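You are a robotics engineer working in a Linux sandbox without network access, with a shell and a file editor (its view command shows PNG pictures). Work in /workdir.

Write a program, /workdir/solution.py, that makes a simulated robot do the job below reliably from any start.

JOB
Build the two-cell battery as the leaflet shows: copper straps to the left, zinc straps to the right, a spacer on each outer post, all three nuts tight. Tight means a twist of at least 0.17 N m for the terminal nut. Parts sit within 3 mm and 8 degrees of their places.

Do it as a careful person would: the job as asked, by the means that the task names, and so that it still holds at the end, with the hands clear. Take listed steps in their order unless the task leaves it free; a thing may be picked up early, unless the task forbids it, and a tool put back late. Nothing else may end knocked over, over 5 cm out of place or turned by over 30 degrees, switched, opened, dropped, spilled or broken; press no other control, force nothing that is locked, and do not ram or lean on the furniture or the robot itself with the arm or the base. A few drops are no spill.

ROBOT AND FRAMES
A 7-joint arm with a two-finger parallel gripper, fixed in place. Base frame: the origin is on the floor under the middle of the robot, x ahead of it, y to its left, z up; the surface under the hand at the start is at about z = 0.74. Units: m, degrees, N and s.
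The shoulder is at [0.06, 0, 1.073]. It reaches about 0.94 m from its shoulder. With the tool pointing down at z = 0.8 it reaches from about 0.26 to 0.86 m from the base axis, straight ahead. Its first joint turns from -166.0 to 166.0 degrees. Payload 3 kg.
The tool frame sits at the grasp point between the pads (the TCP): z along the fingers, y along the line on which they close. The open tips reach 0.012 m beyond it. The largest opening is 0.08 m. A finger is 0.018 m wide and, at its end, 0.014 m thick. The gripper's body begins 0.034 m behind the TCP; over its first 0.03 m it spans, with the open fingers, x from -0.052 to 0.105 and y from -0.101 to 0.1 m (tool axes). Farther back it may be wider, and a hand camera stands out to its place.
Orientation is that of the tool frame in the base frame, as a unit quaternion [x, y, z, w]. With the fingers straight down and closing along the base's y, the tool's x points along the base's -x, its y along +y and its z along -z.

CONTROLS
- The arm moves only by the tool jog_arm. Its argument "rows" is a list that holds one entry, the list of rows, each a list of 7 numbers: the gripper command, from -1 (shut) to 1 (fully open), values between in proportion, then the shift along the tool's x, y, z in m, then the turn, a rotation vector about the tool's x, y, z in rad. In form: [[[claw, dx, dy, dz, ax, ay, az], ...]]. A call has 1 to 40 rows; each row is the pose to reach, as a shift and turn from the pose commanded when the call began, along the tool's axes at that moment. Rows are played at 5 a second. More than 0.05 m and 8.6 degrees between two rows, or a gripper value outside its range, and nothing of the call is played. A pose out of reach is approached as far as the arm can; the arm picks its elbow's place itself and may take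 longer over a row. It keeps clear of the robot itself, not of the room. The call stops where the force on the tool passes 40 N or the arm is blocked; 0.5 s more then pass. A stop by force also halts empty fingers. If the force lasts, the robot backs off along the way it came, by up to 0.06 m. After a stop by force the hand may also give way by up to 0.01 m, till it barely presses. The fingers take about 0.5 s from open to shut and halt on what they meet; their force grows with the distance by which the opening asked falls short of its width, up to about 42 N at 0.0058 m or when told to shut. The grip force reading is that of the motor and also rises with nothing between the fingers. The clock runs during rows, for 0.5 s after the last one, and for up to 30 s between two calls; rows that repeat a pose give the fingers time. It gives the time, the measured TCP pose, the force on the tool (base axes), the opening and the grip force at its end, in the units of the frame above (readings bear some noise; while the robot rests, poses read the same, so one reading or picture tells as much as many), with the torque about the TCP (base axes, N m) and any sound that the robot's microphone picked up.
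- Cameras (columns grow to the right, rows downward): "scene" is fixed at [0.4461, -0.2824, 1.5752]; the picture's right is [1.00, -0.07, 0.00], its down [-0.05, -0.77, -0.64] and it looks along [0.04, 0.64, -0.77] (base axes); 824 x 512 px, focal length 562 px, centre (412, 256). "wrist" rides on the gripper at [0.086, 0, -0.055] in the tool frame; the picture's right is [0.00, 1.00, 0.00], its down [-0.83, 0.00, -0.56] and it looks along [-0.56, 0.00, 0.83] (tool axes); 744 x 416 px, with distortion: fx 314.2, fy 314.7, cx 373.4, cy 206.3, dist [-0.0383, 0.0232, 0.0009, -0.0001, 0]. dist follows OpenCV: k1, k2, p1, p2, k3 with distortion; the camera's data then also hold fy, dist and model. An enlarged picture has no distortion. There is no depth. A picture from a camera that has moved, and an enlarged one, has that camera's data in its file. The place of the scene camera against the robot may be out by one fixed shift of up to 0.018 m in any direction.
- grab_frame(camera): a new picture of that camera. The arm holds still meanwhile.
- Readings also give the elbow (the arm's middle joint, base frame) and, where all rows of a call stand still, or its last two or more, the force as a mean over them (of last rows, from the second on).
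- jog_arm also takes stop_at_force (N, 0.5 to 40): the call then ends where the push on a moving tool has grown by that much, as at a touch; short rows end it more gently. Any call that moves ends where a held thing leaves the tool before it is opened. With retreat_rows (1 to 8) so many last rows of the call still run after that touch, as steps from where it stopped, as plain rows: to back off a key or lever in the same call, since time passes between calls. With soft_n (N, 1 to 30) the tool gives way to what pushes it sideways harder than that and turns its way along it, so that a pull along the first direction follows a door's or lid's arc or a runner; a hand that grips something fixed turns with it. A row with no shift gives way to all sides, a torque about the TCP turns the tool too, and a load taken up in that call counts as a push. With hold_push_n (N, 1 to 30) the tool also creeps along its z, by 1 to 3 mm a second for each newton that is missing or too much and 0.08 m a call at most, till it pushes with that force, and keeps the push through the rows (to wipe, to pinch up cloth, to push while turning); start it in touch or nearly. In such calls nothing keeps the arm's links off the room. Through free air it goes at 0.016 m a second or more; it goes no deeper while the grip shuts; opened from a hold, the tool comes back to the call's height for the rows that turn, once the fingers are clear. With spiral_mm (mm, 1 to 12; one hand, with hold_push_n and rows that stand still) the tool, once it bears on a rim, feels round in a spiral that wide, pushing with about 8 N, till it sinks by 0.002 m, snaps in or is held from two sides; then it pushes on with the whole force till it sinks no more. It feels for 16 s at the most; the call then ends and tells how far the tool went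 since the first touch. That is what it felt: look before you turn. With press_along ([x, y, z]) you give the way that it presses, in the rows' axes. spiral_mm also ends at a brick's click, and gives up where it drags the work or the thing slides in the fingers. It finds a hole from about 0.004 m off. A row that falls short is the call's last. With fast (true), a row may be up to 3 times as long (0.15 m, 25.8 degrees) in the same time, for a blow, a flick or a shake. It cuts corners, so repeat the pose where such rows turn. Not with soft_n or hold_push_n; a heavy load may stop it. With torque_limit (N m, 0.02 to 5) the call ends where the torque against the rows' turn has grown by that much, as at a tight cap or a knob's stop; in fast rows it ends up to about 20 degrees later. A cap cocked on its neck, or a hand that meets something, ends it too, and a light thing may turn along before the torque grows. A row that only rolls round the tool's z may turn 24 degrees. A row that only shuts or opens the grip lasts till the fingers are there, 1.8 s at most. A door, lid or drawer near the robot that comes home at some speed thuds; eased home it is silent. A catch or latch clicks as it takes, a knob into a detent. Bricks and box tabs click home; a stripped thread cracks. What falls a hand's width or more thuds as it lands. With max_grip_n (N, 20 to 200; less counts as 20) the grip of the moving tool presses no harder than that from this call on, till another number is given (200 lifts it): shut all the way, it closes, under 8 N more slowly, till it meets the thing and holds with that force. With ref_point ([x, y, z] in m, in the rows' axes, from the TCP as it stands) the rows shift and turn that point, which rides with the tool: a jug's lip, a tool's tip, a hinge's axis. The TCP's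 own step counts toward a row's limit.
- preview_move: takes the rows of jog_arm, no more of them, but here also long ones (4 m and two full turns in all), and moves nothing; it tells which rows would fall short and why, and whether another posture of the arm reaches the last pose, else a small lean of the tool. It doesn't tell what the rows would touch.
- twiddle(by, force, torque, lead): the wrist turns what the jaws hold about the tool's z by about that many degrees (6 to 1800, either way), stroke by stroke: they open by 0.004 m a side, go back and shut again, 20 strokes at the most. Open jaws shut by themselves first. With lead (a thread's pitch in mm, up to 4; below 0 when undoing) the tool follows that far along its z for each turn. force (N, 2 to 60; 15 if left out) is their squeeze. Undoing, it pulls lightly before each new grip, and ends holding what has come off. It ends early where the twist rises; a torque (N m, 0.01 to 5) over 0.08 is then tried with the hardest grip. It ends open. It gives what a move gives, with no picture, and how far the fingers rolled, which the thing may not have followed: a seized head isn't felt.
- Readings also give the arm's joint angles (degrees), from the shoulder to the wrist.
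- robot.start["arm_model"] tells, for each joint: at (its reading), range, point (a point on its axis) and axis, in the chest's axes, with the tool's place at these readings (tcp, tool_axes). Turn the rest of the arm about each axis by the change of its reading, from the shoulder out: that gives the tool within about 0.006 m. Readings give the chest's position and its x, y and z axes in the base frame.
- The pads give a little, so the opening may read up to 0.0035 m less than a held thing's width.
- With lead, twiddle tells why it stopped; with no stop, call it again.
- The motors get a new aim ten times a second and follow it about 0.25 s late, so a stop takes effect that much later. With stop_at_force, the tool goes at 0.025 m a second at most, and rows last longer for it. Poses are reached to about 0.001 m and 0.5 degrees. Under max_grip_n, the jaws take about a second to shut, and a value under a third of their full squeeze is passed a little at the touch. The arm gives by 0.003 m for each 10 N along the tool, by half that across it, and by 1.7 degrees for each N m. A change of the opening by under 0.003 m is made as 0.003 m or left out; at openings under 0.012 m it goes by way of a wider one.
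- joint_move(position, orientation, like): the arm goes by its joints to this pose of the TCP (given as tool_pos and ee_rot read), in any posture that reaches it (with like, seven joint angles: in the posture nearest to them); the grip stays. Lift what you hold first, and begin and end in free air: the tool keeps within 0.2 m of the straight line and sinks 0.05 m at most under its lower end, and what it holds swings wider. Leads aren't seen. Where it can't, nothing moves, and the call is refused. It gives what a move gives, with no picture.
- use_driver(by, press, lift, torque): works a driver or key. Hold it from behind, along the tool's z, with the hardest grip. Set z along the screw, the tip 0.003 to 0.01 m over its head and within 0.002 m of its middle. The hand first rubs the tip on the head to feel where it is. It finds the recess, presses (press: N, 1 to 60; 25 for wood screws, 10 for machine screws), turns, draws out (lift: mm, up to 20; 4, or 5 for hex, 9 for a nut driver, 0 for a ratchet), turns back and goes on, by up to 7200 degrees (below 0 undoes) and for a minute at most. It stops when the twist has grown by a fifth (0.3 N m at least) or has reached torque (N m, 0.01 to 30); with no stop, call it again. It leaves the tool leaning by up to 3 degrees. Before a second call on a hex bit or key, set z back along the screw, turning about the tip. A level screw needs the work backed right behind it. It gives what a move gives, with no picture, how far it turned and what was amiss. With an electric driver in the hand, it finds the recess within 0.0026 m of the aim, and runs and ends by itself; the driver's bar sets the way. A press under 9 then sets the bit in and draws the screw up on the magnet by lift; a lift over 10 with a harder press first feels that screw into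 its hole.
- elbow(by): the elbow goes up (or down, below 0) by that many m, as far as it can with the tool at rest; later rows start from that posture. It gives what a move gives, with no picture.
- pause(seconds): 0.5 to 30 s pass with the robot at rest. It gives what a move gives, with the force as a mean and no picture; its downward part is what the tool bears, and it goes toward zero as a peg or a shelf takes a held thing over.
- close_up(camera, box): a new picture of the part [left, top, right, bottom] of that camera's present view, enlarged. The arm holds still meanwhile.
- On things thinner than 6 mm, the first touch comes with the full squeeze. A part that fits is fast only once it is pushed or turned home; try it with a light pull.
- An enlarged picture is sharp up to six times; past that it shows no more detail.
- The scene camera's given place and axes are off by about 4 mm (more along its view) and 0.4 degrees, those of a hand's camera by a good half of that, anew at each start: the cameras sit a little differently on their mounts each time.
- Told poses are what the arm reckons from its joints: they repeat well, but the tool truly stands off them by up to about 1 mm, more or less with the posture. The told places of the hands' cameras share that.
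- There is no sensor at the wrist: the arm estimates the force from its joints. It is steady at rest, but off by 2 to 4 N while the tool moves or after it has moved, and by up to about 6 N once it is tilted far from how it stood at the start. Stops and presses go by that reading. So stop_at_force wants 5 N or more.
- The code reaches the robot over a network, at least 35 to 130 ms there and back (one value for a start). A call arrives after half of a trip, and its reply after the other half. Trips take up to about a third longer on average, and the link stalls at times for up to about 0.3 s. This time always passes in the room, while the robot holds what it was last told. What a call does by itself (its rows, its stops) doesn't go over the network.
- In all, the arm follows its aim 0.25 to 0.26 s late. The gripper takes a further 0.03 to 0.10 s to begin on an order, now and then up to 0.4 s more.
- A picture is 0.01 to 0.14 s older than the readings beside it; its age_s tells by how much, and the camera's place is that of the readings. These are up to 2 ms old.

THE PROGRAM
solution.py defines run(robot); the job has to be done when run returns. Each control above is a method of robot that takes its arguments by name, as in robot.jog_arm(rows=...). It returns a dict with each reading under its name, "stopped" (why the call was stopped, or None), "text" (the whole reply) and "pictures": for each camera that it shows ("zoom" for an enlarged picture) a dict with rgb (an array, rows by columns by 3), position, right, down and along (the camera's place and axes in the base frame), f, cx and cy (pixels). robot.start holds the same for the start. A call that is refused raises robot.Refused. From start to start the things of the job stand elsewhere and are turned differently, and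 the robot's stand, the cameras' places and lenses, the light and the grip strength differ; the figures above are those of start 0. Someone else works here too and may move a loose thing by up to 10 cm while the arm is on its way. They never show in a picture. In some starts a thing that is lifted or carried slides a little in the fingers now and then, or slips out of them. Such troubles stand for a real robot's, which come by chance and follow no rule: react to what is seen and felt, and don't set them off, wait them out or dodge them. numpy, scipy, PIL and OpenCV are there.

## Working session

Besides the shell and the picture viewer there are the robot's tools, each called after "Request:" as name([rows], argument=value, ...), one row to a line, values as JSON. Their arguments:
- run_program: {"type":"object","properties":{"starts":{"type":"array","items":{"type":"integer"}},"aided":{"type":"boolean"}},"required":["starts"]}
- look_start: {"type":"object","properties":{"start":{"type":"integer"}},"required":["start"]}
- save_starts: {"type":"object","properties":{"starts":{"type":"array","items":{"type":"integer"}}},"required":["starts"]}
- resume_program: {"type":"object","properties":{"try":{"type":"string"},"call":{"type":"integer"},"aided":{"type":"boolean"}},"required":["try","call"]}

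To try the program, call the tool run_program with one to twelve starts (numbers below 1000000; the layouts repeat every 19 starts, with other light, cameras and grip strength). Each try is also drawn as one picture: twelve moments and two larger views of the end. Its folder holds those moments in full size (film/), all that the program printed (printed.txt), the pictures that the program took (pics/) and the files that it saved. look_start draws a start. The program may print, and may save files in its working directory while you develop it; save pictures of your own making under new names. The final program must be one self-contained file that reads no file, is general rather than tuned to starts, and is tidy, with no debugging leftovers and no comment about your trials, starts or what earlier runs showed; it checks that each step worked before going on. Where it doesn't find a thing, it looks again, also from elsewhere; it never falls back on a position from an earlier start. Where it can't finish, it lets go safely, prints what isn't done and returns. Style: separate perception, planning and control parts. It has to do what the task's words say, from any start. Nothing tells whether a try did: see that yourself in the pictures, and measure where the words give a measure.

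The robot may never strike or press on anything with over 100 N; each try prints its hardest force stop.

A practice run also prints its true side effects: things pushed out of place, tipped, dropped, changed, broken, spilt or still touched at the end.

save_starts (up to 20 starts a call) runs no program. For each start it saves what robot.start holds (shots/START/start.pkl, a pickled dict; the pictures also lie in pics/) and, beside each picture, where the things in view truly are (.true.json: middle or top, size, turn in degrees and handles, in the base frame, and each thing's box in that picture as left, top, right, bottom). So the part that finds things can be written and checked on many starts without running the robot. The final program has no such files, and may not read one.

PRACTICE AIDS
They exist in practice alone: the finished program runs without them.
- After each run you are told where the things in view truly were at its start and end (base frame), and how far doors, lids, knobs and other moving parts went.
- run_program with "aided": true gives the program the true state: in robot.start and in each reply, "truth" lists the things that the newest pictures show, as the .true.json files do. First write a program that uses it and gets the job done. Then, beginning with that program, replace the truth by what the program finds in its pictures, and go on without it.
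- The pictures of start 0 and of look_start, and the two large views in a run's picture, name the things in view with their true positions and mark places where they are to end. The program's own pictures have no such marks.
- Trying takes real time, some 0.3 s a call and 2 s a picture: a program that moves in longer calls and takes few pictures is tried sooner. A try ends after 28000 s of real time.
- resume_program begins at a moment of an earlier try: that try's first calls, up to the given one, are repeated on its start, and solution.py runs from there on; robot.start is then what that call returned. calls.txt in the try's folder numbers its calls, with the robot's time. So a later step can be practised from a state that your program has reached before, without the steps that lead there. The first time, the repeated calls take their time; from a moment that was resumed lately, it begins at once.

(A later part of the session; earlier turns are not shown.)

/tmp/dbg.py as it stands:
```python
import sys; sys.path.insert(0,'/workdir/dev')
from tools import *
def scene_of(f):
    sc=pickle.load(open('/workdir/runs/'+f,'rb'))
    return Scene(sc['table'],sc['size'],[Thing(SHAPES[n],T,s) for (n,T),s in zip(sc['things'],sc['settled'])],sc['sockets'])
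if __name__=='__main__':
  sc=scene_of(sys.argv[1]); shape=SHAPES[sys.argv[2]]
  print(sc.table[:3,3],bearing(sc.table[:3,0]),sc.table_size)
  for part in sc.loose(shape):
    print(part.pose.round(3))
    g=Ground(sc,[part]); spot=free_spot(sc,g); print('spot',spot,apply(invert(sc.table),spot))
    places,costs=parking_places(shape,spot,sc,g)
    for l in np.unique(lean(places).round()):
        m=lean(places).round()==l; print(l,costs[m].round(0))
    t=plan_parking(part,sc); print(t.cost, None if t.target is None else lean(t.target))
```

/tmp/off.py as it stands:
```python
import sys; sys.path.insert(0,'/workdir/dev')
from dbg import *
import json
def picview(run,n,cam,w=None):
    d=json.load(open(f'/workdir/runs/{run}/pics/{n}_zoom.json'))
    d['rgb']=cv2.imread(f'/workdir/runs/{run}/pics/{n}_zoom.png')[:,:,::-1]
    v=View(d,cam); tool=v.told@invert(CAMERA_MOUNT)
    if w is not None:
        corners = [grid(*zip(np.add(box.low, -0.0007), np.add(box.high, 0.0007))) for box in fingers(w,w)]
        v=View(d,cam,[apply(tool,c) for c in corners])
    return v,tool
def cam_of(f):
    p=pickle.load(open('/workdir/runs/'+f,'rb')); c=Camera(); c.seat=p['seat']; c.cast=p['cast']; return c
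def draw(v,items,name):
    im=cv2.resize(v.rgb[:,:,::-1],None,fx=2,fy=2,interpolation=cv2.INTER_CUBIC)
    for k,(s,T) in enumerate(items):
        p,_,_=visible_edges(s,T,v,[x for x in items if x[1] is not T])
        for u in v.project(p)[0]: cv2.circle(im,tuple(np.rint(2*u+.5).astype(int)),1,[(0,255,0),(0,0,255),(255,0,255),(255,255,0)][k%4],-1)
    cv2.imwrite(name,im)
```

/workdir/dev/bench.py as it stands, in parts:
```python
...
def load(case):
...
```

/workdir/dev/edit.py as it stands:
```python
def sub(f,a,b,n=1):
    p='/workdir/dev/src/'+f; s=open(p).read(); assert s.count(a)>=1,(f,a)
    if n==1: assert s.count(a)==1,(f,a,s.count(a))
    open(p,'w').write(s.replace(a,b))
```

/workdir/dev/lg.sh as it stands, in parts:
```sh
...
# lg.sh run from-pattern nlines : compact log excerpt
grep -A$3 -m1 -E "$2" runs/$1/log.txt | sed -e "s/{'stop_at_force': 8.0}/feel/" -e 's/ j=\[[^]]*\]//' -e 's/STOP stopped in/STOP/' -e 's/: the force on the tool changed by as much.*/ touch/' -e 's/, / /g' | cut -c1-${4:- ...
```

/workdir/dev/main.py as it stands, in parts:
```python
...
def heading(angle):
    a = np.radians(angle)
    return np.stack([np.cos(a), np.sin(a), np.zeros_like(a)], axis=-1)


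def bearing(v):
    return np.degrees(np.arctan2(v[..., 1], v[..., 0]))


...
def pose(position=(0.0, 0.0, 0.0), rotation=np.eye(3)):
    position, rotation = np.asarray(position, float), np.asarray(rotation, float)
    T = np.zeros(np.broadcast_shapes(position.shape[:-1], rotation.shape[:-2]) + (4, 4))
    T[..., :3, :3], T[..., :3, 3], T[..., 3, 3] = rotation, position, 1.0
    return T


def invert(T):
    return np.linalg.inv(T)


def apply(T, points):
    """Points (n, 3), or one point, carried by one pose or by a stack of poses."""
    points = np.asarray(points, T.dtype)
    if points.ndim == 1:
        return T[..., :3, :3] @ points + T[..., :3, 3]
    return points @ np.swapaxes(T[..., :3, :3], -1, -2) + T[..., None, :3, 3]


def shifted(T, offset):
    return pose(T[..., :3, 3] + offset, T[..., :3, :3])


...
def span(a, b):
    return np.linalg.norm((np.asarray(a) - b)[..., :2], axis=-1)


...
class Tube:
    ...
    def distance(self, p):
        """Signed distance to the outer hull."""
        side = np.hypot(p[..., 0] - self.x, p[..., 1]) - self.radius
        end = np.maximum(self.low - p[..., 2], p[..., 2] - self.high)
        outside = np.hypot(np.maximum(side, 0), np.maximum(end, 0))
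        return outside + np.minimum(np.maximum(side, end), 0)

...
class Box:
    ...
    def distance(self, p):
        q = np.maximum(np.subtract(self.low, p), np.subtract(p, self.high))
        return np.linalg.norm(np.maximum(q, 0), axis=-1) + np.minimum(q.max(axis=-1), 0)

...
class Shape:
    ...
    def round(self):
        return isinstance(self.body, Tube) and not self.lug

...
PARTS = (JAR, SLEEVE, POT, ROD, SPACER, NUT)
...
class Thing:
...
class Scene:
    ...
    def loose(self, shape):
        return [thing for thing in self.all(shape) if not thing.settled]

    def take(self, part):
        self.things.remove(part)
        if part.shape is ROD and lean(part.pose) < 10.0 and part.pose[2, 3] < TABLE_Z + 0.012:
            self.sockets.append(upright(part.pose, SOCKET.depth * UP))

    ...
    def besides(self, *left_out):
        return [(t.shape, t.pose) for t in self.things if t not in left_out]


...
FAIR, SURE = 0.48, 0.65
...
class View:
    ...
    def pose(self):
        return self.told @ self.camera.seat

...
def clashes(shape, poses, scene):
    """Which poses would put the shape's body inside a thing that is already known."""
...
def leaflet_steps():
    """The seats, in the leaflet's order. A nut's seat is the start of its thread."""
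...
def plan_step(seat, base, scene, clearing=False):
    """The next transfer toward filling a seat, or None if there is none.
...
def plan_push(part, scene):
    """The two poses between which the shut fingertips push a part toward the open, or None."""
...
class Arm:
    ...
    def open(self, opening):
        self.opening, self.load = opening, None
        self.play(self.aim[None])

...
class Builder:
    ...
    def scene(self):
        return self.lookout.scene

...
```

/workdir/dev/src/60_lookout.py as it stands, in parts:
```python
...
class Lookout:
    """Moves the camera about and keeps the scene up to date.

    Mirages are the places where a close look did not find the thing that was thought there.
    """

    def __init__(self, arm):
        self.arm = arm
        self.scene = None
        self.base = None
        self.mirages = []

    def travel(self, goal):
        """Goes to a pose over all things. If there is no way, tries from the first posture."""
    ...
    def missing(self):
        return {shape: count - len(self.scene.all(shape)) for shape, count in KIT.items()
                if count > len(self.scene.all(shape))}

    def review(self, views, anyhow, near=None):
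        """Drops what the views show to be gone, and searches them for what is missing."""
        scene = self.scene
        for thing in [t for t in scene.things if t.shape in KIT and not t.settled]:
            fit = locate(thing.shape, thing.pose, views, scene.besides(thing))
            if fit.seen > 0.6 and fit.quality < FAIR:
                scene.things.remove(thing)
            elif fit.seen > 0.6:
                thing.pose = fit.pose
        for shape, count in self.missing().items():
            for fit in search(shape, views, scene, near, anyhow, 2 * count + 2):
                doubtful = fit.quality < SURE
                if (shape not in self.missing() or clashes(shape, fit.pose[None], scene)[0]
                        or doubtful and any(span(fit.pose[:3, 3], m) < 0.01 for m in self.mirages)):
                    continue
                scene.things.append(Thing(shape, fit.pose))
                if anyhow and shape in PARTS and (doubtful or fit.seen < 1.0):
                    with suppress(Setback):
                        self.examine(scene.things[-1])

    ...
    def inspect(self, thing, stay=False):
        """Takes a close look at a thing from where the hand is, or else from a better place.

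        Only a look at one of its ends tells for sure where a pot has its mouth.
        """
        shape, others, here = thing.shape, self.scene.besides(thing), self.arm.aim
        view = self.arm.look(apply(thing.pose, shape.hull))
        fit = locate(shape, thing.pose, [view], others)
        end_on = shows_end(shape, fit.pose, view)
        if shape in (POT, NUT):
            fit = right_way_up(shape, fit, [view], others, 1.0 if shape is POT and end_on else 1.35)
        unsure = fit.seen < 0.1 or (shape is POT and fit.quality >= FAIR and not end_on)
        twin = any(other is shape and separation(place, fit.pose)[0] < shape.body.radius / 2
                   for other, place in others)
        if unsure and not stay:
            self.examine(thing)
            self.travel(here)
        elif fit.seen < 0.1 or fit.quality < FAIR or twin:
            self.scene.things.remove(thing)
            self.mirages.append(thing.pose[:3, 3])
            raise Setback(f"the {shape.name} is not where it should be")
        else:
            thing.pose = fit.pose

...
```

```bash
cd /workdir; for s in 183 184; do echo --- $s; grep -A200 -m1 "== LAY" runs/037_start$s/log.txt | sed -e "s/{'stop_at_force': 8.0}/feel/" -e 's/ j=\[[^]]*\]//' -e 's/STOP stopped in/STOP/' -e 's/: the force on the tool changed by as much.*/ touch/' -e 's/, / /g' | grep -vE "locate (nut|parts board|spacer|jar|porous|rod block)|look v.* f=31|jog n=[0-9]+  t" | cut -c1-230; done
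```

```text
--- 183
== LAY zinc rod 28.42697090251799 (0.014 0.024) 52.069798414191155
#22 look v010 f=457
  locate zinc rod q0.76 s0.73 moved [-2.0 -3.1 1.6] rot [-0.1 -0.2  0.4] lean 0.2 TRUTH d=[-1.2 -1.6 1.5] tilt 0 dyaw -0.0
#24 jog n=15 feel t=81 p=[0.6717 0.3531 0.8169] F=[-0.2 0.1 3.6] M=-0.21 g=0 w=0.0240  
#25 jog n=1 {'max_grip_n': 60.0} t=82 p=[0.6717 0.353 0.817] F=[0.1 0.3 3.3] M=-0.21 g=44 w=0.0132  
#28 look v011 f=363
  locate_held zinc rod q0.84 s0.54 moved [-0.5 0.7 -2.0] rot [ 0.1 -0.4 -0.2] lean 90.0 TRUTH d=[-17.0 -4.5 -0.3] tilt 90 dyaw 0.4
#31 jog n=30 feel t=99 p=[0.5395 0.2486 0.7782] F=[-1.6 -0.6 0.5] M=0.11 g=44 w=0.0132  
#34 jog n=15 feel t=104 p=[0.5408 0.249 0.7672] F=[-0.7 -2.5 4.0] M=0.03 g=44 w=0.0136  
#36 jog n=10 feel t=108 p=[0.5303 0.2641 0.7891] F=[-0.6 -0.8 0.5] M=0.02 g=0 w=0.0244  
#38 look v012 f=449
  locate zinc rod q0.36 s0.90 moved [3.4 -2.0 -5.0] rot [ 5.3 -1.5  2.2] lean 84.5 TRUTH d=[-18.7 -7.2 7.8] tilt 90 dyaw 2.8
!! the zinc rod is not where it should be
#40 jog n=10 feel t=113 p=[0.5103 0.2931 0.8321] F=[-0.6 -1.1 0.2] M=0.21 g=0 w=0.0800  
  locate copper sleeve q0.86 s0.23 moved [-0.7 2.5 -0.7] rot [-0.1  0.1  0.4] lean 0.1 TRUTH d=[-0.0 2.3 -0.5] tilt 0 dyaw 0.6
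  locate copper sleeve q0.00 s0.00 moved [0.0 0.0 -1.1] rot [-0.1  0.3  0. ] lean 0.0 TRUTH d=[-1.3 -1.2 0.0] tilt 0 dyaw 0.2
  locate zinc rod q0.71 s0.64 moved [-1.7 -0.3 0.3] rot [-0.1  0.1  1.6] lean 0.0 TRUTH d=[-0.2 0.8 0.9] tilt 0 dyaw 0.6
  search zinc rod anyhow q0.57 s1.8 [0.591 0.195 0.748] l88 TRUTH d=[-21.2 -7.8 2.9] tilt 90 dyaw 0.4 | q0.57 s1.8 [0.591 0.195 0.748] l88 TRUTH d=[-21.2 -7.8 2.9] tilt 90 dyaw 0.4 | q0.55 s1.9 [0.59  0.195 0.746] l83 TRUTH d=[-21
#47 look v015 f=783
  locate zinc rod q0.00 s0.00 moved [0.0 0.0 0.0] rot [ 0. -0. -0.] lean 152.1 TRUTH d=[-32.4 165.2 35.0] tilt 90 dyaw 13.9
  locate copper sleeve q0.63 s3.45 moved [0.5 0.9 0.6] rot [ 0.  -0.1 -0.1] lean 0.1 TRUTH d=[1.0 0.9 0.9] tilt 0 dyaw 0.0
  locate copper sleeve q0.70 s2.97 moved [0.2 0.0 0.3] rot [-0.1  0.1 -0.2] lean 0.2 TRUTH d=[-1.0 -1.2 1.5] tilt 0 dyaw -0.1
  locate zinc rod q0.59 s2.90 moved [2.0 0.4 -1.1] rot [ 0.   0.1 -0.8] lean 0.1 TRUTH d=[1.6 1.0 -0.2] tilt 0 dyaw -0.2
  search zinc rod anyhow q0.57 s1.9 [0.595 0.199 0.748] l89 TRUTH d=[-16.7 -3.6 1.4] tilt 90 dyaw -0.1 | q0.56 s1.9 [0.595 0.199 0.748] l90 TRUTH d=[-16.6 -3.5 1.5] tilt 90 dyaw -0.2
  locate copper sleeve q0.56 s2.22 moved [0.3 1.1 -0.3] rot [-0.3 -0.  -0.1] lean 0.2 TRUTH d=[1.3 2.0 0.5] tilt 0 dyaw -0.0
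  locate copper sleeve q0.73 s2.15 moved [-0.3 1.4 -1.8] rot [-0.1  0.2  0.2] lean 0.1 TRUTH d=[-1.4 0.2 -0.4] tilt 0 dyaw 0.1
  locate zinc rod q0.64 s1.83 moved [-1.7 -1.8 1.6] rot [-0.1 -0.   0.2] lean 0.1 TRUTH d=[-0.1 -0.7 1.3] tilt 0 dyaw 0.0
  search zinc rod anyhow q0.54 s1.8 [0.594 0.198 0.747] l90 TRUTH d=[-17.1 -4.8 1.7] tilt 90 dyaw 0.0 | q0.54 s1.8 [0.594 0.198 0.747] l90 TRUTH d=[-17.1 -4.8 1.7] tilt 90 dyaw 0.0
  locate copper sleeve q0.67 s3.30 moved [-1.1 -1.3 1.4] rot [0.4 0.3 0.8] lean 0.3 TRUTH d=[0.4 0.6 1.8] tilt 0 dyaw 0.8
  locate copper sleeve q0.73 s1.96 moved [1.9 0.8 0.4] rot [ 0.  -0.1  0.2] lean 0.1 TRUTH d=[0.4 1.0 0.1] tilt 0 dyaw 0.4
  locate zinc rod q0.59 s1.78 moved [0.8 1.2 0.8] rot [ 0.1 -0.1 -0.3] lean 0.0 TRUTH d=[0.7 0.4 2.2] tilt 0 dyaw -0.3
  search zinc rod anyhow q0.54 s3.4 [0.596 0.199 0.748] l89 TRUTH d=[-15.3 -3.5 2.9] tilt 90 dyaw 0.2 | q0.54 s3.4 [0.596 0.199 0.748] l89 TRUTH d=[-15.4 -3.6 3.0] tilt 90 dyaw 0.2
== LAY zinc rod inf None False
== LAY copper sleeve inf None False
== LAY copper sleeve inf None False
#86 jog n=10 feel t=264 p=[0.6639 0.4666 1.0399] F=[-1.0 -0.1 0.0] M=0.11 g=0 w=0.0800  
--- 184
== LAY zinc rod 29.98196104881943 (0.014 0.024) 45.013250874727646
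#22 look v010 f=501
  locate zinc rod q0.71 s0.77 moved [-0.3 -0.8 0.9] rot [-0.   0.1 -0. ] lean 0.1 TRUTH d=[-0.7 -1.2 0.9] tilt 0 dyaw 0.3
#24 jog n=14 feel t=78 p=[0.6124 0.2989 0.8526] F=[0.6 -0.1 -0.2] M=0.21 g=0 w=0.0236  
#25 jog n=1 {'max_grip_n': 60.0} t=79 p=[0.6123 0.2991 0.8527] F=[0.7 0.0 0.0] M=0.20 g=28 w=0.0132  
#27 look v011 f=356
  locate_held zinc rod q0.69 s0.86 moved [-1.5 -0.4 -3.5] rot [ 2.5 -0.5 -0.4] lean 87.6 TRUTH d=[-5.8 17.1 1.4] tilt 88 dyaw -0.6
#30 jog n=30 feel t=94 p=[0.5631 0.0855 0.7762] F=[-0.7 -1.3 1.7] M=0.31 g=28 w=0.0133  
#33 jog n=16 feel t=100 p=[0.5627 0.0858 0.7659] F=[-0.2 -0.6 3.6] M=0.16 g=28 w=0.0135  
#35 jog n=10 feel t=103 p=[0.5797 0.0987 0.785] F=[-1.3 -3.3 0.0] M=-0.04 g=0 w=0.0244  
#37 look v012 f=504
  locate zinc rod q0.36 s0.90 moved [4.0 -1.9 -2.6] rot [-0.9  0.7 -2.7] lean 91.1 TRUTH d=[-1.8 18.3 8.3] tilt 90 dyaw 0.3
!! the zinc rod is not where it should be
#39 jog n=10 feel t=108 p=[0.6129 0.1239 0.8216] F=[-1.0 -1.1 -0.4] M=0.13 g=0 w=0.0800  
  locate copper sleeve q0.00 s0.00 moved [0.0 0.0 0.1] rot [0.3 0.2 0. ] lean 0.0 TRUTH d=[-1.1 0.9 0.0] tilt 0 dyaw -1.4
  locate copper sleeve q0.00 s0.00 moved [0.0 0.0 -0.8] rot [-0.2  0.  -0. ] lean 0.0 TRUTH d=[-0.2 0.4 0.0] tilt 0 dyaw 1.6
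  locate zinc rod q0.76 s0.84 moved [2.2 0.9 0.4] rot [-0.   0.  -0.5] lean 0.0 TRUTH d=[1.1 0.5 0.5] tilt 0 dyaw -0.3
  search zinc rod anyhow q0.63 s1.9 [0.485 0.008 0.747] l91 TRUTH d=[-5.6 18.2 -4.7] tilt 90 dyaw 0.1 | q0.63 s1.9 [0.485 0.008 0.747] l91 TRUTH d=[-5.6 18.2 -4.7] tilt 90 dyaw 0.1 | q0.60 s1.9 [0.486 0.007 0.75 ] l92 TRUTH d=[-7.
  locate copper sleeve q0.71 s2.97 moved [0.5 -0.1 1.0] rot [ 0.   0.2 -0. ] lean 0.3 TRUTH d=[-0.6 0.8 0.9] tilt 0 dyaw -1.4
  locate copper sleeve q0.73 s2.60 moved [0.4 0.1 0.6] rot [-0.1  0.1  0.1] lean 0.2 TRUTH d=[0.1 0.4 1.3] tilt 0 dyaw 1.7
  locate zinc rod q0.69 s1.84 moved [-1.8 -0.6 -0.1] rot [-0.  -0.   0.3] lean 0.0 TRUTH d=[-0.6 0.1 0.4] tilt 0 dyaw 0.1
  search zinc rod anyhow q0.63 s1.8 [0.486 0.007 0.75 ] l89 TRUTH d=[-5.1 17.9 1.4] tilt 90 dyaw 1.2 | q0.63 s1.8 [0.486 0.007 0.75 ] l89 TRUTH d=[-5.1 17.9 1.3] tilt 90 dyaw 1.2
  locate copper sleeve q0.74 s2.89 moved [0.2 0.4 -1.0] rot [ 0.1 -0.1 -0.4] lean 0.2 TRUTH d=[-0.5 1.2 -0.0] tilt 0 dyaw -1.8
  locate copper sleeve q0.72 s2.30 moved [-0.4 -0.2 -1.5] rot [-0.2 -0.1 -1.5] lean 0.1 TRUTH d=[-0.3 0.6 -0.1] tilt 0 dyaw 0.1
  locate zinc rod q0.70 s2.17 moved [-0.5 -0.1 0.6] rot [ 0.  -0.1 -0.1] lean 0.1 TRUTH d=[-1.1 -0.1 1.0] tilt 0 dyaw -0.0
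  search zinc rod anyhow q0.65 s1.9 [0.485 0.008 0.748] l91 TRUTH d=[-6.0 18.5 1.3] tilt 90 dyaw 0.4 | q0.65 s1.9 [0.485 0.008 0.748] l91 TRUTH d=[-6.0 18.5 1.4] tilt 90 dyaw 0.4
  locate copper sleeve q0.72 s3.24 moved [0.3 -0.8 0.4] rot [-0.2 -0.   0.3] lean 0.4 TRUTH d=[-0.2 0.5 0.4] tilt 0 dyaw -1.5
  locate copper sleeve q0.71 s2.00 moved [0.6 -0.5 1.2] rot [0.4 0.1 0.9] lean 0.3 TRUTH d=[0.3 -0.1 1.1] tilt 0 dyaw 1.1
  locate zinc rod q0.66 s2.47 moved [0.3 -0.0 -0.4] rot [ 0.  0. -0.] lean 0.1 TRUTH d=[-0.9 -0.1 0.6] tilt 0 dyaw -0.1
  search zinc rod anyhow q0.50 s3.4 [0.481 0.012 0.747] l91 TRUTH d=[-9.5 22.2 0.7] tilt 90 dyaw -0.5
== LAY zinc rod inf None False
== LAY copper sleeve 27.79440510089724 (0.049 0.059000000000000004) 41.75446001747923
#82 look v033 f=497
  locate copper sleeve q0.77 s0.86 moved [-0.5 -0.8 -0.5] rot [0.2 0.4 0.8] lean 0.3 TRUTH d=[-0.6 -0.1 -0.2] tilt 0 dyaw -0.7
#84 jog n=14 feel t=267 p=[0.4 0.5584 0.8063] F=[0.5 -0.9 1.3] M=-0.05 g=0 w=0.0589  
#85 jog n=1 {'max_grip_n': 22.0} t=268 p=[0.4001 0.5583 0.8063] F=[0.6 -0.8 1.4] M=-0.05 g=22 w=0.0488  
#87 look v034 f=363
  locate_held copper sleeve q0.84 s0.36 moved [0.7 0.0 -1.0] rot [-0.2  0.   0.1] lean 89.9 TRUTH d=[-0.4 8.5 5.9] tilt 90 dyaw 0.0
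#89 jog n=30 feel t=282 p=[0.55 0.0626 0.7799] F=[0.3 -1.5 1.8] M=0.02 g=22 w=0.0488 STOP row 29 touch
#91 jog n=10 feel t=286 p=[0.5676 0.0773 0.7998] F=[-0.9 -0.8 1.1] M=0.09 g=0 w=0.0587  
#93 look v035 f=546
  locate copper sleeve q0.62 s0.86 moved [2.3 -5.8 10.6] rot [-2.5 -0.5  8.7] lean 92.1 TRUTH d=[0.5 6.4 3.2] tilt 92 dyaw 0.3
== LAY copper sleeve 27.770523154248323 (0.0040000000000000036 0.014000000000000004) 2.1479517217203465
#95 look v036 f=586
  locate copper sleeve q0.79 s0.84 moved [-0.6 0.8 3.1] rot [-0.2  0.4  5.6] lean 92.5 TRUTH d=[-0.9 7.3 4.3] tilt 92 dyaw -0.4
#97 jog n=15 feel t=299 p=[0.5926 0.0304 0.7694] F=[-0.2 -1.2 2.3] M=0.11 g=1 w=0.0132 STOP row 13 touch
!! the hand met something on its way to the part
#99 jog n=10 feel t=302 p=[0.5955 0.0287 0.7998] F=[0.1 -1.3 -0.9] M=0.01 g=0 w=0.0231  
  locate copper sleeve q0.00 s0.00 moved [0.0 0.0 -1.1] rot [-0.3 -0.1  0. ] lean 0.0 TRUTH d=[0.3 -0.2 -0.0] tilt 0 dyaw 1.1
  locate zinc rod q0.00 s0.00 moved [0.0 0.0 -0.1] rot [-0.1  0.  -0. ] lean 0.0 TRUTH d=[-0.9 -0.1 0.5] tilt 0 dyaw -0.1
  locate copper sleeve q0.71 s1.43 moved [0.6 0.1 -0.1] rot [ 0.6 -0.4  0.2] lean 91.8 TRUTH d=[-1.1 7.4 4.3] tilt 92 dyaw 0.1
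  search zinc rod anyhow q0.65 s1.0 [0.486 0.007 0.748] l88 TRUTH d=[-4.9 17.2 2.6] tilt 90 dyaw 0.1 | q0.53 s0.9 [0.486 0.007 0.747] l80 TRUTH d=[-5.3 17.5 8.6] tilt 90 dyaw 1.3
  locate copper sleeve q0.72 s2.67 moved [-0.3 1.0 -0.7] rot [-0.2 -0.   0.6] lean 0.1 TRUTH d=[0.0 0.6 0.4] tilt 0 dyaw 1.7
  locate zinc rod q0.69 s1.84 moved [0.0 -0.2 0.5] rot [0. 0. 0.] lean 0.1 TRUTH d=[-0.8 -0.3 1.0] tilt 0 dyaw -0.0
  locate copper sleeve q0.73 s1.41 moved [0.6 0.2 -1.2] rot [-0.5 -0.3 -0.6] lean 92.0 TRUTH d=[-0.5 7.6 3.2] tilt 92 dyaw 0.4
  search zinc rod anyhow q0.59 s0.7 [0.486 0.007 0.751] l89 TRUTH d=[-5.1 18.2 1.5] tilt 90 dyaw 1.0
```

```bash
cd /workdir/dev; cat > /tmp/e4.py <<'EOF'
from edit import sub
sub('60_lookout.py','''    """Moves the camera about and keeps the scene up to date.

    Mirages are the places where a close look did not find the thing that was thought there.
    """
''','''    """Moves the camera about and keeps the scene up to date."""
''')
sub('60_lookout.py','''        self.mirages = []
''','')
sub('60_lookout.py','''                doubtful = fit.quality < SURE
                if (shape not in self.missing() or clashes(shape, fit.pose[None], scene)[0]
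                        or doubtful and any(span(fit.pose[:3, 3], m) < 0.01 for m in self.mirages)):
                    continue
                scene.things.append(Thing(shape, fit.pose))
                if anyhow and shape in PARTS and (doubtful or fit.seen < 1.0):
''','''                if shape not in self.missing() or clashes(shape, fit.pose[None], scene)[0]:
                    continue
                scene.things.append(Thing(shape, fit.pose))
                if anyhow and shape in PARTS and (fit.quality < SURE or fit.seen < 1.0):
''')
sub('60_lookout.py','''            self.mirages.append(thing.pose[:3, 3])
''','')
EOF
PYTHONPATH=. python /tmp/e4.py && python build.py; grep -n mirage src/*
```

```text
(no output)
```

Request:
run_program(starts=[183,184], aided=true)

```text
start 183: the program ran to its end; ended at 175 s after 65 calls; force stops 0; side effects: none; picture: runs/038_start183/film.png
truly, at the start (base frame, m): battery jar middle [0.143, 0.679, 0.769], turned -14.0 degrees; copper sleeve middle [0.515, 0.597, 0.785], turned 74.0 degrees; porous pot middle [0.665, 0.146, 0.781], turned -56.0 degrees; zinc rod middle [0.693, 0.337, 0.797], turned -46.0 degrees; spacer washer middle [0.395, 0.446, 0.758], turned -48.0 degrees; battery jar middle [0.322, 0.675, 0.769], turned -176.0 degrees; copper sleeve middle [0.287, 0.827, 0.785], turned -93.0 degrees; porous pot middle [0.626, 0.551, 0.781], turned 159.0 degrees; zinc rod middle [0.73, 0.373, 0.797], turned -46.0 degrees; spacer washer middle [0.428, 0.409, 0.758], turned -48.0 degrees; terminal nut middle [0.255, 0.463, 0.747], turned -81.0 degrees; terminal nut middle [0.322, 0.407, 0.747], turned -126.0 degrees; terminal nut middle [0.473, 0.335, 0.747], turned -176.0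 degrees; parts board middle [0.361, 0.484, 0.748], turned -48.0 degrees
truly, at the end (base frame, m): battery jar middle [0.143, 0.679, 0.769], turned -14.0 degrees; copper sleeve middle [0.515, 0.597, 0.785], turned 74.0 degrees; porous pot middle [0.665, 0.146, 0.781], turned -56.0 degrees; zinc rod middle [0.553, 0.346, 0.748], turned 90.0 degrees; spacer washer middle [0.395, 0.446, 0.758], turned -48.0 degrees; battery jar middle [0.322, 0.675, 0.769], turned -176.0 degrees; copper sleeve middle [0.287, 0.827, 0.785], turned -93.0 degrees; porous pot middle [0.626, 0.551, 0.781], turned 159.0 degrees; zinc rod middle [0.73, 0.373, 0.797], turned -46.0 degrees; spacer washer middle [0.428, 0.409, 0.758], turned -48.0 degrees; terminal nut middle [0.255, 0.463, 0.747], turned -81.0 degrees; terminal nut middle [0.322, 0.407, 0.747], turned -126.0 degrees; terminal nut middle [0.473, 0.335, 0.747], turned -176.0 degrees; rod block middle [0.711, 0.355, 0.76], turned -46.0 degrees; parts board middle [0.361, 0.484, 0.748], turned -48.0 degrees; leaflet middle [0.763, 0.685, 0.873], turned -44.0 degrees
truly, parts that move: lab balance tare button slides from 0 (shut) to 2 (open) mm: -0 at the start, -0 to -0 on the way, -0 at the end
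SETBACK zinc rod (0.014, 0.024) the zinc rod is not where it should be
LAID zinc rod (0.0040000000000000036, 0.014000000000000004)

start 184: the program ran to its end; ended at 267 s after 103 calls; force stops 0; side effects: none; picture: runs/038_start184/film.png
truly, at the start (base frame, m): battery jar middle [0.103, 0.486, 0.769], turned 72.0 degrees; copper sleeve middle [0.418, 0.554, 0.785], turned 162.0 degrees; porous pot middle [0.493, 0.207, 0.781], turned 104.0 degrees; zinc rod middle [0.637, 0.289, 0.797], turned -28.0 degrees; spacer washer middle [0.334, 0.255, 0.758], turned -41.0 degrees; battery jar middle [0.226, 0.535, 0.769], turned 91.0 degrees; copper sleeve middle [0.336, 0.639, 0.785], turned 13.0 degrees; porous pot middle [0.442, 0.244, 0.781], turned -163.0 degrees; zinc rod middle [0.662, 0.335, 0.797], turned -28.0 degrees; spacer washer middle [0.371, 0.222, 0.758], turned -41.0 degrees; terminal nut middle [0.289, 0.393, 0.747], turned 110.0 degrees; terminal nut middle [0.244, 0.341, 0.755], turned 68.0 degrees; terminal nut middle [0.338, 0.349, 0.747], turned -163.0 degrees; parts board middle [0.296, 0.288, 0.748], turned -41.0 degrees; rod block middle [0.649, 0.312, 0.76], turned -28.0 degrees
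truly, at the end (base frame, m): battery jar middle [0.103, 0.486, 0.769], turned 72.0 degrees; copper sleeve middle [0.445, 0.515, 0.759], turned 46.0 degrees; porous pot middle [0.493, 0.207, 0.781], turned 104.0 degrees; zinc rod middle [0.611, 0.096, 0.748], turned -45.0 degrees; spacer washer middle [0.334, 0.255, 0.758], turned -41.0 degrees; battery jar middle [0.226, 0.535, 0.769], turned 91.0 degrees; copper sleeve middle [0.336, 0.639, 0.785], turned 13.0 degrees; porous pot middle [0.442, 0.244, 0.781], turned -163.0 degrees; zinc rod middle [0.662, 0.335, 0.797], turned -28.0 degrees; spacer washer middle [0.371, 0.222, 0.758], turned -41.0 degrees; terminal nut middle [0.289, 0.393, 0.747], turned 110.0 degrees; terminal nut middle [0.244, 0.341, 0.755], turned 68.0 degrees; terminal nut middle [0.338, 0.349, 0.747], turned -163.0 degrees; leaflet middle [0.654, 0.574, 0.873], turned -48.0 degrees; rod block middle [0.649, 0.312, 0.76], turned -28.0 degrees; parts board middle [0.296, 0.288, 0.748], turned -41.0 degrees
SETBACK zinc rod (0.014, 0.024) the zinc rod is not where it should be
LAID zinc rod (0.0040000000000000036, 0.014000000000000004)
SETBACK copper sleeve (0.049, 0.059000000000000004) the copper sleeve is not where it should be
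LAID copper sleeve (0.0040000000000000036, 0.014000000000000004)
```

```bash
cd /workdir; cat dev/cover.py; cat > /tmp/p173b.py <<'EOF'
import sys; sys.path.insert(0,'/tmp')
from off import *
sc=scene_of('032_start173/scene_167.pkl'); sc.take(sc.loose(ROD)[0])
fits=pickle.load(open('/workdir/runs/035_start173/fits.pkl','rb'))
B=[f for f in fits if f[1]=='rod block'][-1][4]; R=[f for f in fits if f[1]=='zinc rod' and f[2]==['v014']][-1][4]
block=sc.all(BLOCK)[0]; block.pose=B; part=Thing(ROD,R); sc.things.append(part)
base=sc.all(BASE)[0].pose; seat=[s for s in leaflet_steps() if s.name=='right zinc rod'][0]
if __name__=='__main__':
  print('block yaw',bearing(B[:3,0]),'part dir',bearing(apply(R,ROD.middle)-B[:3,3]))
  for a in range(0,360,30):
    block.pose=shifted(B,.03*heading(a)); 
    cl=min(o.distance(apply(invert(T)@block.pose,BLOCK.hull)).min() for o,T in sc.besides(block))
    if cl<-.001: print(a,'clash'); continue
    t=plan_step(seat,base,sc); p=plan_push(part,sc); print(a,t and (t.jaws,round(t.cost,1)),p and bearing(p[1][:3,3]-p[0][:3,3]),flush=True)
EOF
python /tmp/p173b.py
```

```text
"""Offline: random fallen poses, planned to the seat with perfect execution."""
import sys; sys.path.insert(0,'/workdir/dev')
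from tools import *
import copy,collections
cv2.setNumThreads(1)
DIRS=[d for d in sorted(glob.glob('/workdir/runs/02[0-9]_*')) if glob.glob(d+'/scene.pkl') and len(pickle.load(open(d+'/scene.pkl','rb'))['things'])==17]
def stage(d,index):
    scene,_=load_scene(d); base=scene.all(BASE)[0]; base.settled=True; seats=leaflet_steps()
    for seat in seats[:index]:
        c=[t for t in scene.all(seat.shape) if not t.settled]
        if not c: return None
        t=min(c,key=lambda t:span(t.pose[:3,3],SHOULDER))
        if t.shape is ROD: scene.sockets.append(t.pose)
        t.pose=base.pose@seat.pose; t.settled=True
    c=[t for t in scene.all(seats[index].shape) if not t.settled]
    if not c: return None
    for t in c[1:]: t.settled=True
    return scene,base,seats[index],c[0]
def fall(scene,part,rng):
    sh=part.shape; g=Ground(scene,[part]); p0=part.pose[:3,3].copy()
    if sh is ROD: scene.sockets.append(part.pose.copy())
    depth,half=scene.table_size/[1,2]
    def ok(T):
        c=apply(invert(scene.table),apply(T,sh.middle))
        P=apply(T,sh.skin[::3]); h=g.height(P); h=np.where(h>1.5,TABLE_Z,h)
        return .01<c[0]<depth-.01 and abs(c[1])<half-.01 and (P[:,2]-h).min()>-.0015
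    for _ in range(300):
        u=rng.random()
        st=lying_stances(sh)[rng.integers(2)]
        if sh is NUT and u<.6 or sh in(JAR,POT) and u<.2: st=turn(EY,180.)
        if sh is SPACER: st=np.eye(3)
        if sh is ROD and u<.5:
            B=scene.all(BLOCK)[0].pose
            T=pose(apply(B,(*rng.uniform(-.035,.035,2),.047)),turn(UP,rng.uniform(0,360))@turn(EY,90.))
            sgn=rng.choice([-1,1]); last=None
            for roll in np.arange(92,0,-4.):
                P=T@pose((0,0,-.0525),turn(UP,sgn*roll))
                if not ok(P): break
                last=P
            if last is None: continue
            part.pose=last; return True
        spot=np.r_[p0[:2]+rng.normal(size=2)*.05,TABLE_Z]
        if sh in(NUT,SPACER): spot[2]=min(g.height(spot),TABLE_Z+.013)
        T=resting_on(spot,sh,st[None])[rng.integers(24)]
        if not ok(T): continue
        if sh.round and abs(lean(T)-90)<5 and rng.random()<.6:
            d=np.cross(UP,T[:3,2])*rng.choice([-1,1])
            for k in range(60):
                if not ok(shifted(T,d*.002)): break
                T=shifted(T,d*.002)
            c=apply(invert(scene.table),apply(T,sh.middle))
            if not(.013<c[0]<depth-.013 and abs(c[1])<half-.013): continue
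        part.pose=T; return True
def solve(scene,base,seat):
    out=[]
    for k in range(10):
        t=plan_step(seat,base.pose,scene) or plan_step(seat,base.pose,scene,True)
        if t is None:
            part=scene.loose(seat.shape)[0]; st=plan_push(part,scene)
            if st is None or out.count('push')>=4: return out+['NONE'],False
            out.append('push'); d=unit((st[1]-st[0])[:3,3])
            part.pose=shifted(part.pose,d*PUSH); continue
        out.append('%s%s%.0f>%.0f(%.0f)'%('' if t.part.shape is seat.shape else t.part.shape.name+' ','S' if t.seat else 'p',lean(t.part.pose),lean(t.target),t.cost))
        g=Ground(scene,[t.part]); a=t.part.pose@t.grip; b=shifted(t.target,UP*(CARRY_Z-apply(t.target,t.part.shape.hull)[:,2].min()))@t.grip
        home=pose(apply(scene.table,(.2,0,1.0)),hand_rotation(azimuth(apply(scene.table,(.2,0,1.0)))))
        if route(home,backed_off(a),scene) is None: return out+['NOROUTE1'],False
        if route(a,b,replace(scene,things=[x for x in scene.things if x is not t.part]),apply(invert(t.grip),t.part.shape.hull)) is None: return out+['NOROUTE2'],False
        if t.seat: return out,True
        t.part.pose=upright(t.target,np.zeros(3)) if lean(t.target)<20 else t.target
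    return out+['LOOP'],False
def case(index,seed):
    rng=np.random.default_rng(seed*100+index)
    while True:
        d=DIRS[rng.integers(len(DIRS))]; s=stage(d,index)
        if s and fall(s[0],s[3],rng): return d,*s
if __name__=='__main__':
    n=int(sys.argv[1])
    for index in map(int,sys.argv[2:]):
        good=0
        for seed in range(n):
            d,scene,base,seat,part=case(index,seed); t0=time.time()
            at=apply(invert(scene.table),apply(part.pose,part.shape.middle))
            out,ok=solve(scene,base,seat); good+=ok
            print(index,seed,d[-7:],seat.name,at[:2].round(2),' '.join(out),'%.0fs'%(time.time()-t0),flush=True)
        print('==',seat.name,good,'/',n)
block yaw -44.4946418972059 part dir 20.814299092986282
0 clash
30 clash
60 clash
90 clash
120 clash
150 clash
180 clash
210 clash
240 clash
270 clash
300 clash
330 clash
```

```bash
cd /workdir; cat >> /tmp/p173b.py <<'EOF'
    
EOF
sed -i 's/if cl<-.001: print(a,.clash.); continue/print([(o.name,round(float(o.distance(apply(invert(T)@block.pose,BLOCK.hull)).min()),3)) for o,T in sc.besides(block) if o.distance(apply(invert(T)@block.pose,BLOCK.hull)).min()<0])/' /tmp/p173b.py; python /tmp/p173b.py; grep -n "def distance" -A8 dev/src/20_shapes.py | head -30
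```

```text
block yaw -44.4946418972059 part dir 20.814299092986282
[('zinc rod', -0.003)]
0 None None
[('zinc rod', -0.005)]
30 None None
[('zinc rod', -0.005)]
60 None None
[('zinc rod', -0.003)]
90 None 105.0000000000001
[('zinc rod', -0.005)]
120 ((0.0040000000000000036, 0.014000000000000004), np.float64(29.9)) 105.0000000000001
[('base', -0.001)]
150 ((0.0040000000000000036, 0.014000000000000004), np.float64(29.7)) 105.0000000000001
[('base', -0.002)]
180 ((0.0040000000000000036, 0.014000000000000004), np.float64(29.9)) 105.0000000000001
[('base', -0.002)]
210 None 105.0000000000001
[('base', -0.002)]
240 None 105.0000000000001
[('base', -0.002)]
270 None 119.99999999999997
[('base', -0.001)]
300 None 134.99999999999994
[('zinc rod', -0.005)]
330 None None
38:    def distance(self, p):
39-        """Signed distance to the outer hull."""
40-        side = np.hypot(p[..., 0] - self.x, p[..., 1]) - self.radius
41-        end = np.maximum(self.low - p[..., 2], p[..., 2] - self.high)
42-        outside = np.hypot(np.maximum(side, 0), np.maximum(end, 0))
43-        return outside + np.minimum(np.maximum(side, end), 0)
44-
45-    def blocks(self, start, ray):
46-        """Which rays of sight run through the wall."""
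--
119:    def distance(self, p):
120-        q = np.maximum(np.subtract(self.low, p), np.subtract(p, self.high))
121-        return np.linalg.norm(np.maximum(q, 0), axis=-1) + np.minimum(q.max(axis=-1), 0)
122-
123-    def blocks(self, start, ray):
124-        begins, ends = slab(start, ray, np.array(self.low), np.array(self.high))
125-        return shared(*zip(begins.T, ends.T)) > 3e-4
126-
127-    def edges(self, step):
--
220:    def distance(self, p):
221-        return np.min([piece.distance(p) for piece in self.pieces], axis=0)
222-
223-
224-def lug_at(top):
225-    return Tube("brass", 0.009, top - 0.004, top, bore=0.00347, sink=0.0007, x=STRAP_REACH)
226-
227-
228-TABLE_Z = 0.74
```

```bash
cd /workdir; rm -rf dev/src_v6; cp -r dev/src dev/src_v6; cat > solution.py <<'EOF'
import sys; sys.path.insert(0,'/workdir/dev')
import harness, main
harness.DROP={'jar':.1,'copper sleeve':.25,'porous pot':.15,'zinc rod':.4,'spacer':.2,'nut':.15}
harness.MOCK=['none']
def run(robot): harness.run(main,robot)
EOF
```

```text
(no output)
```

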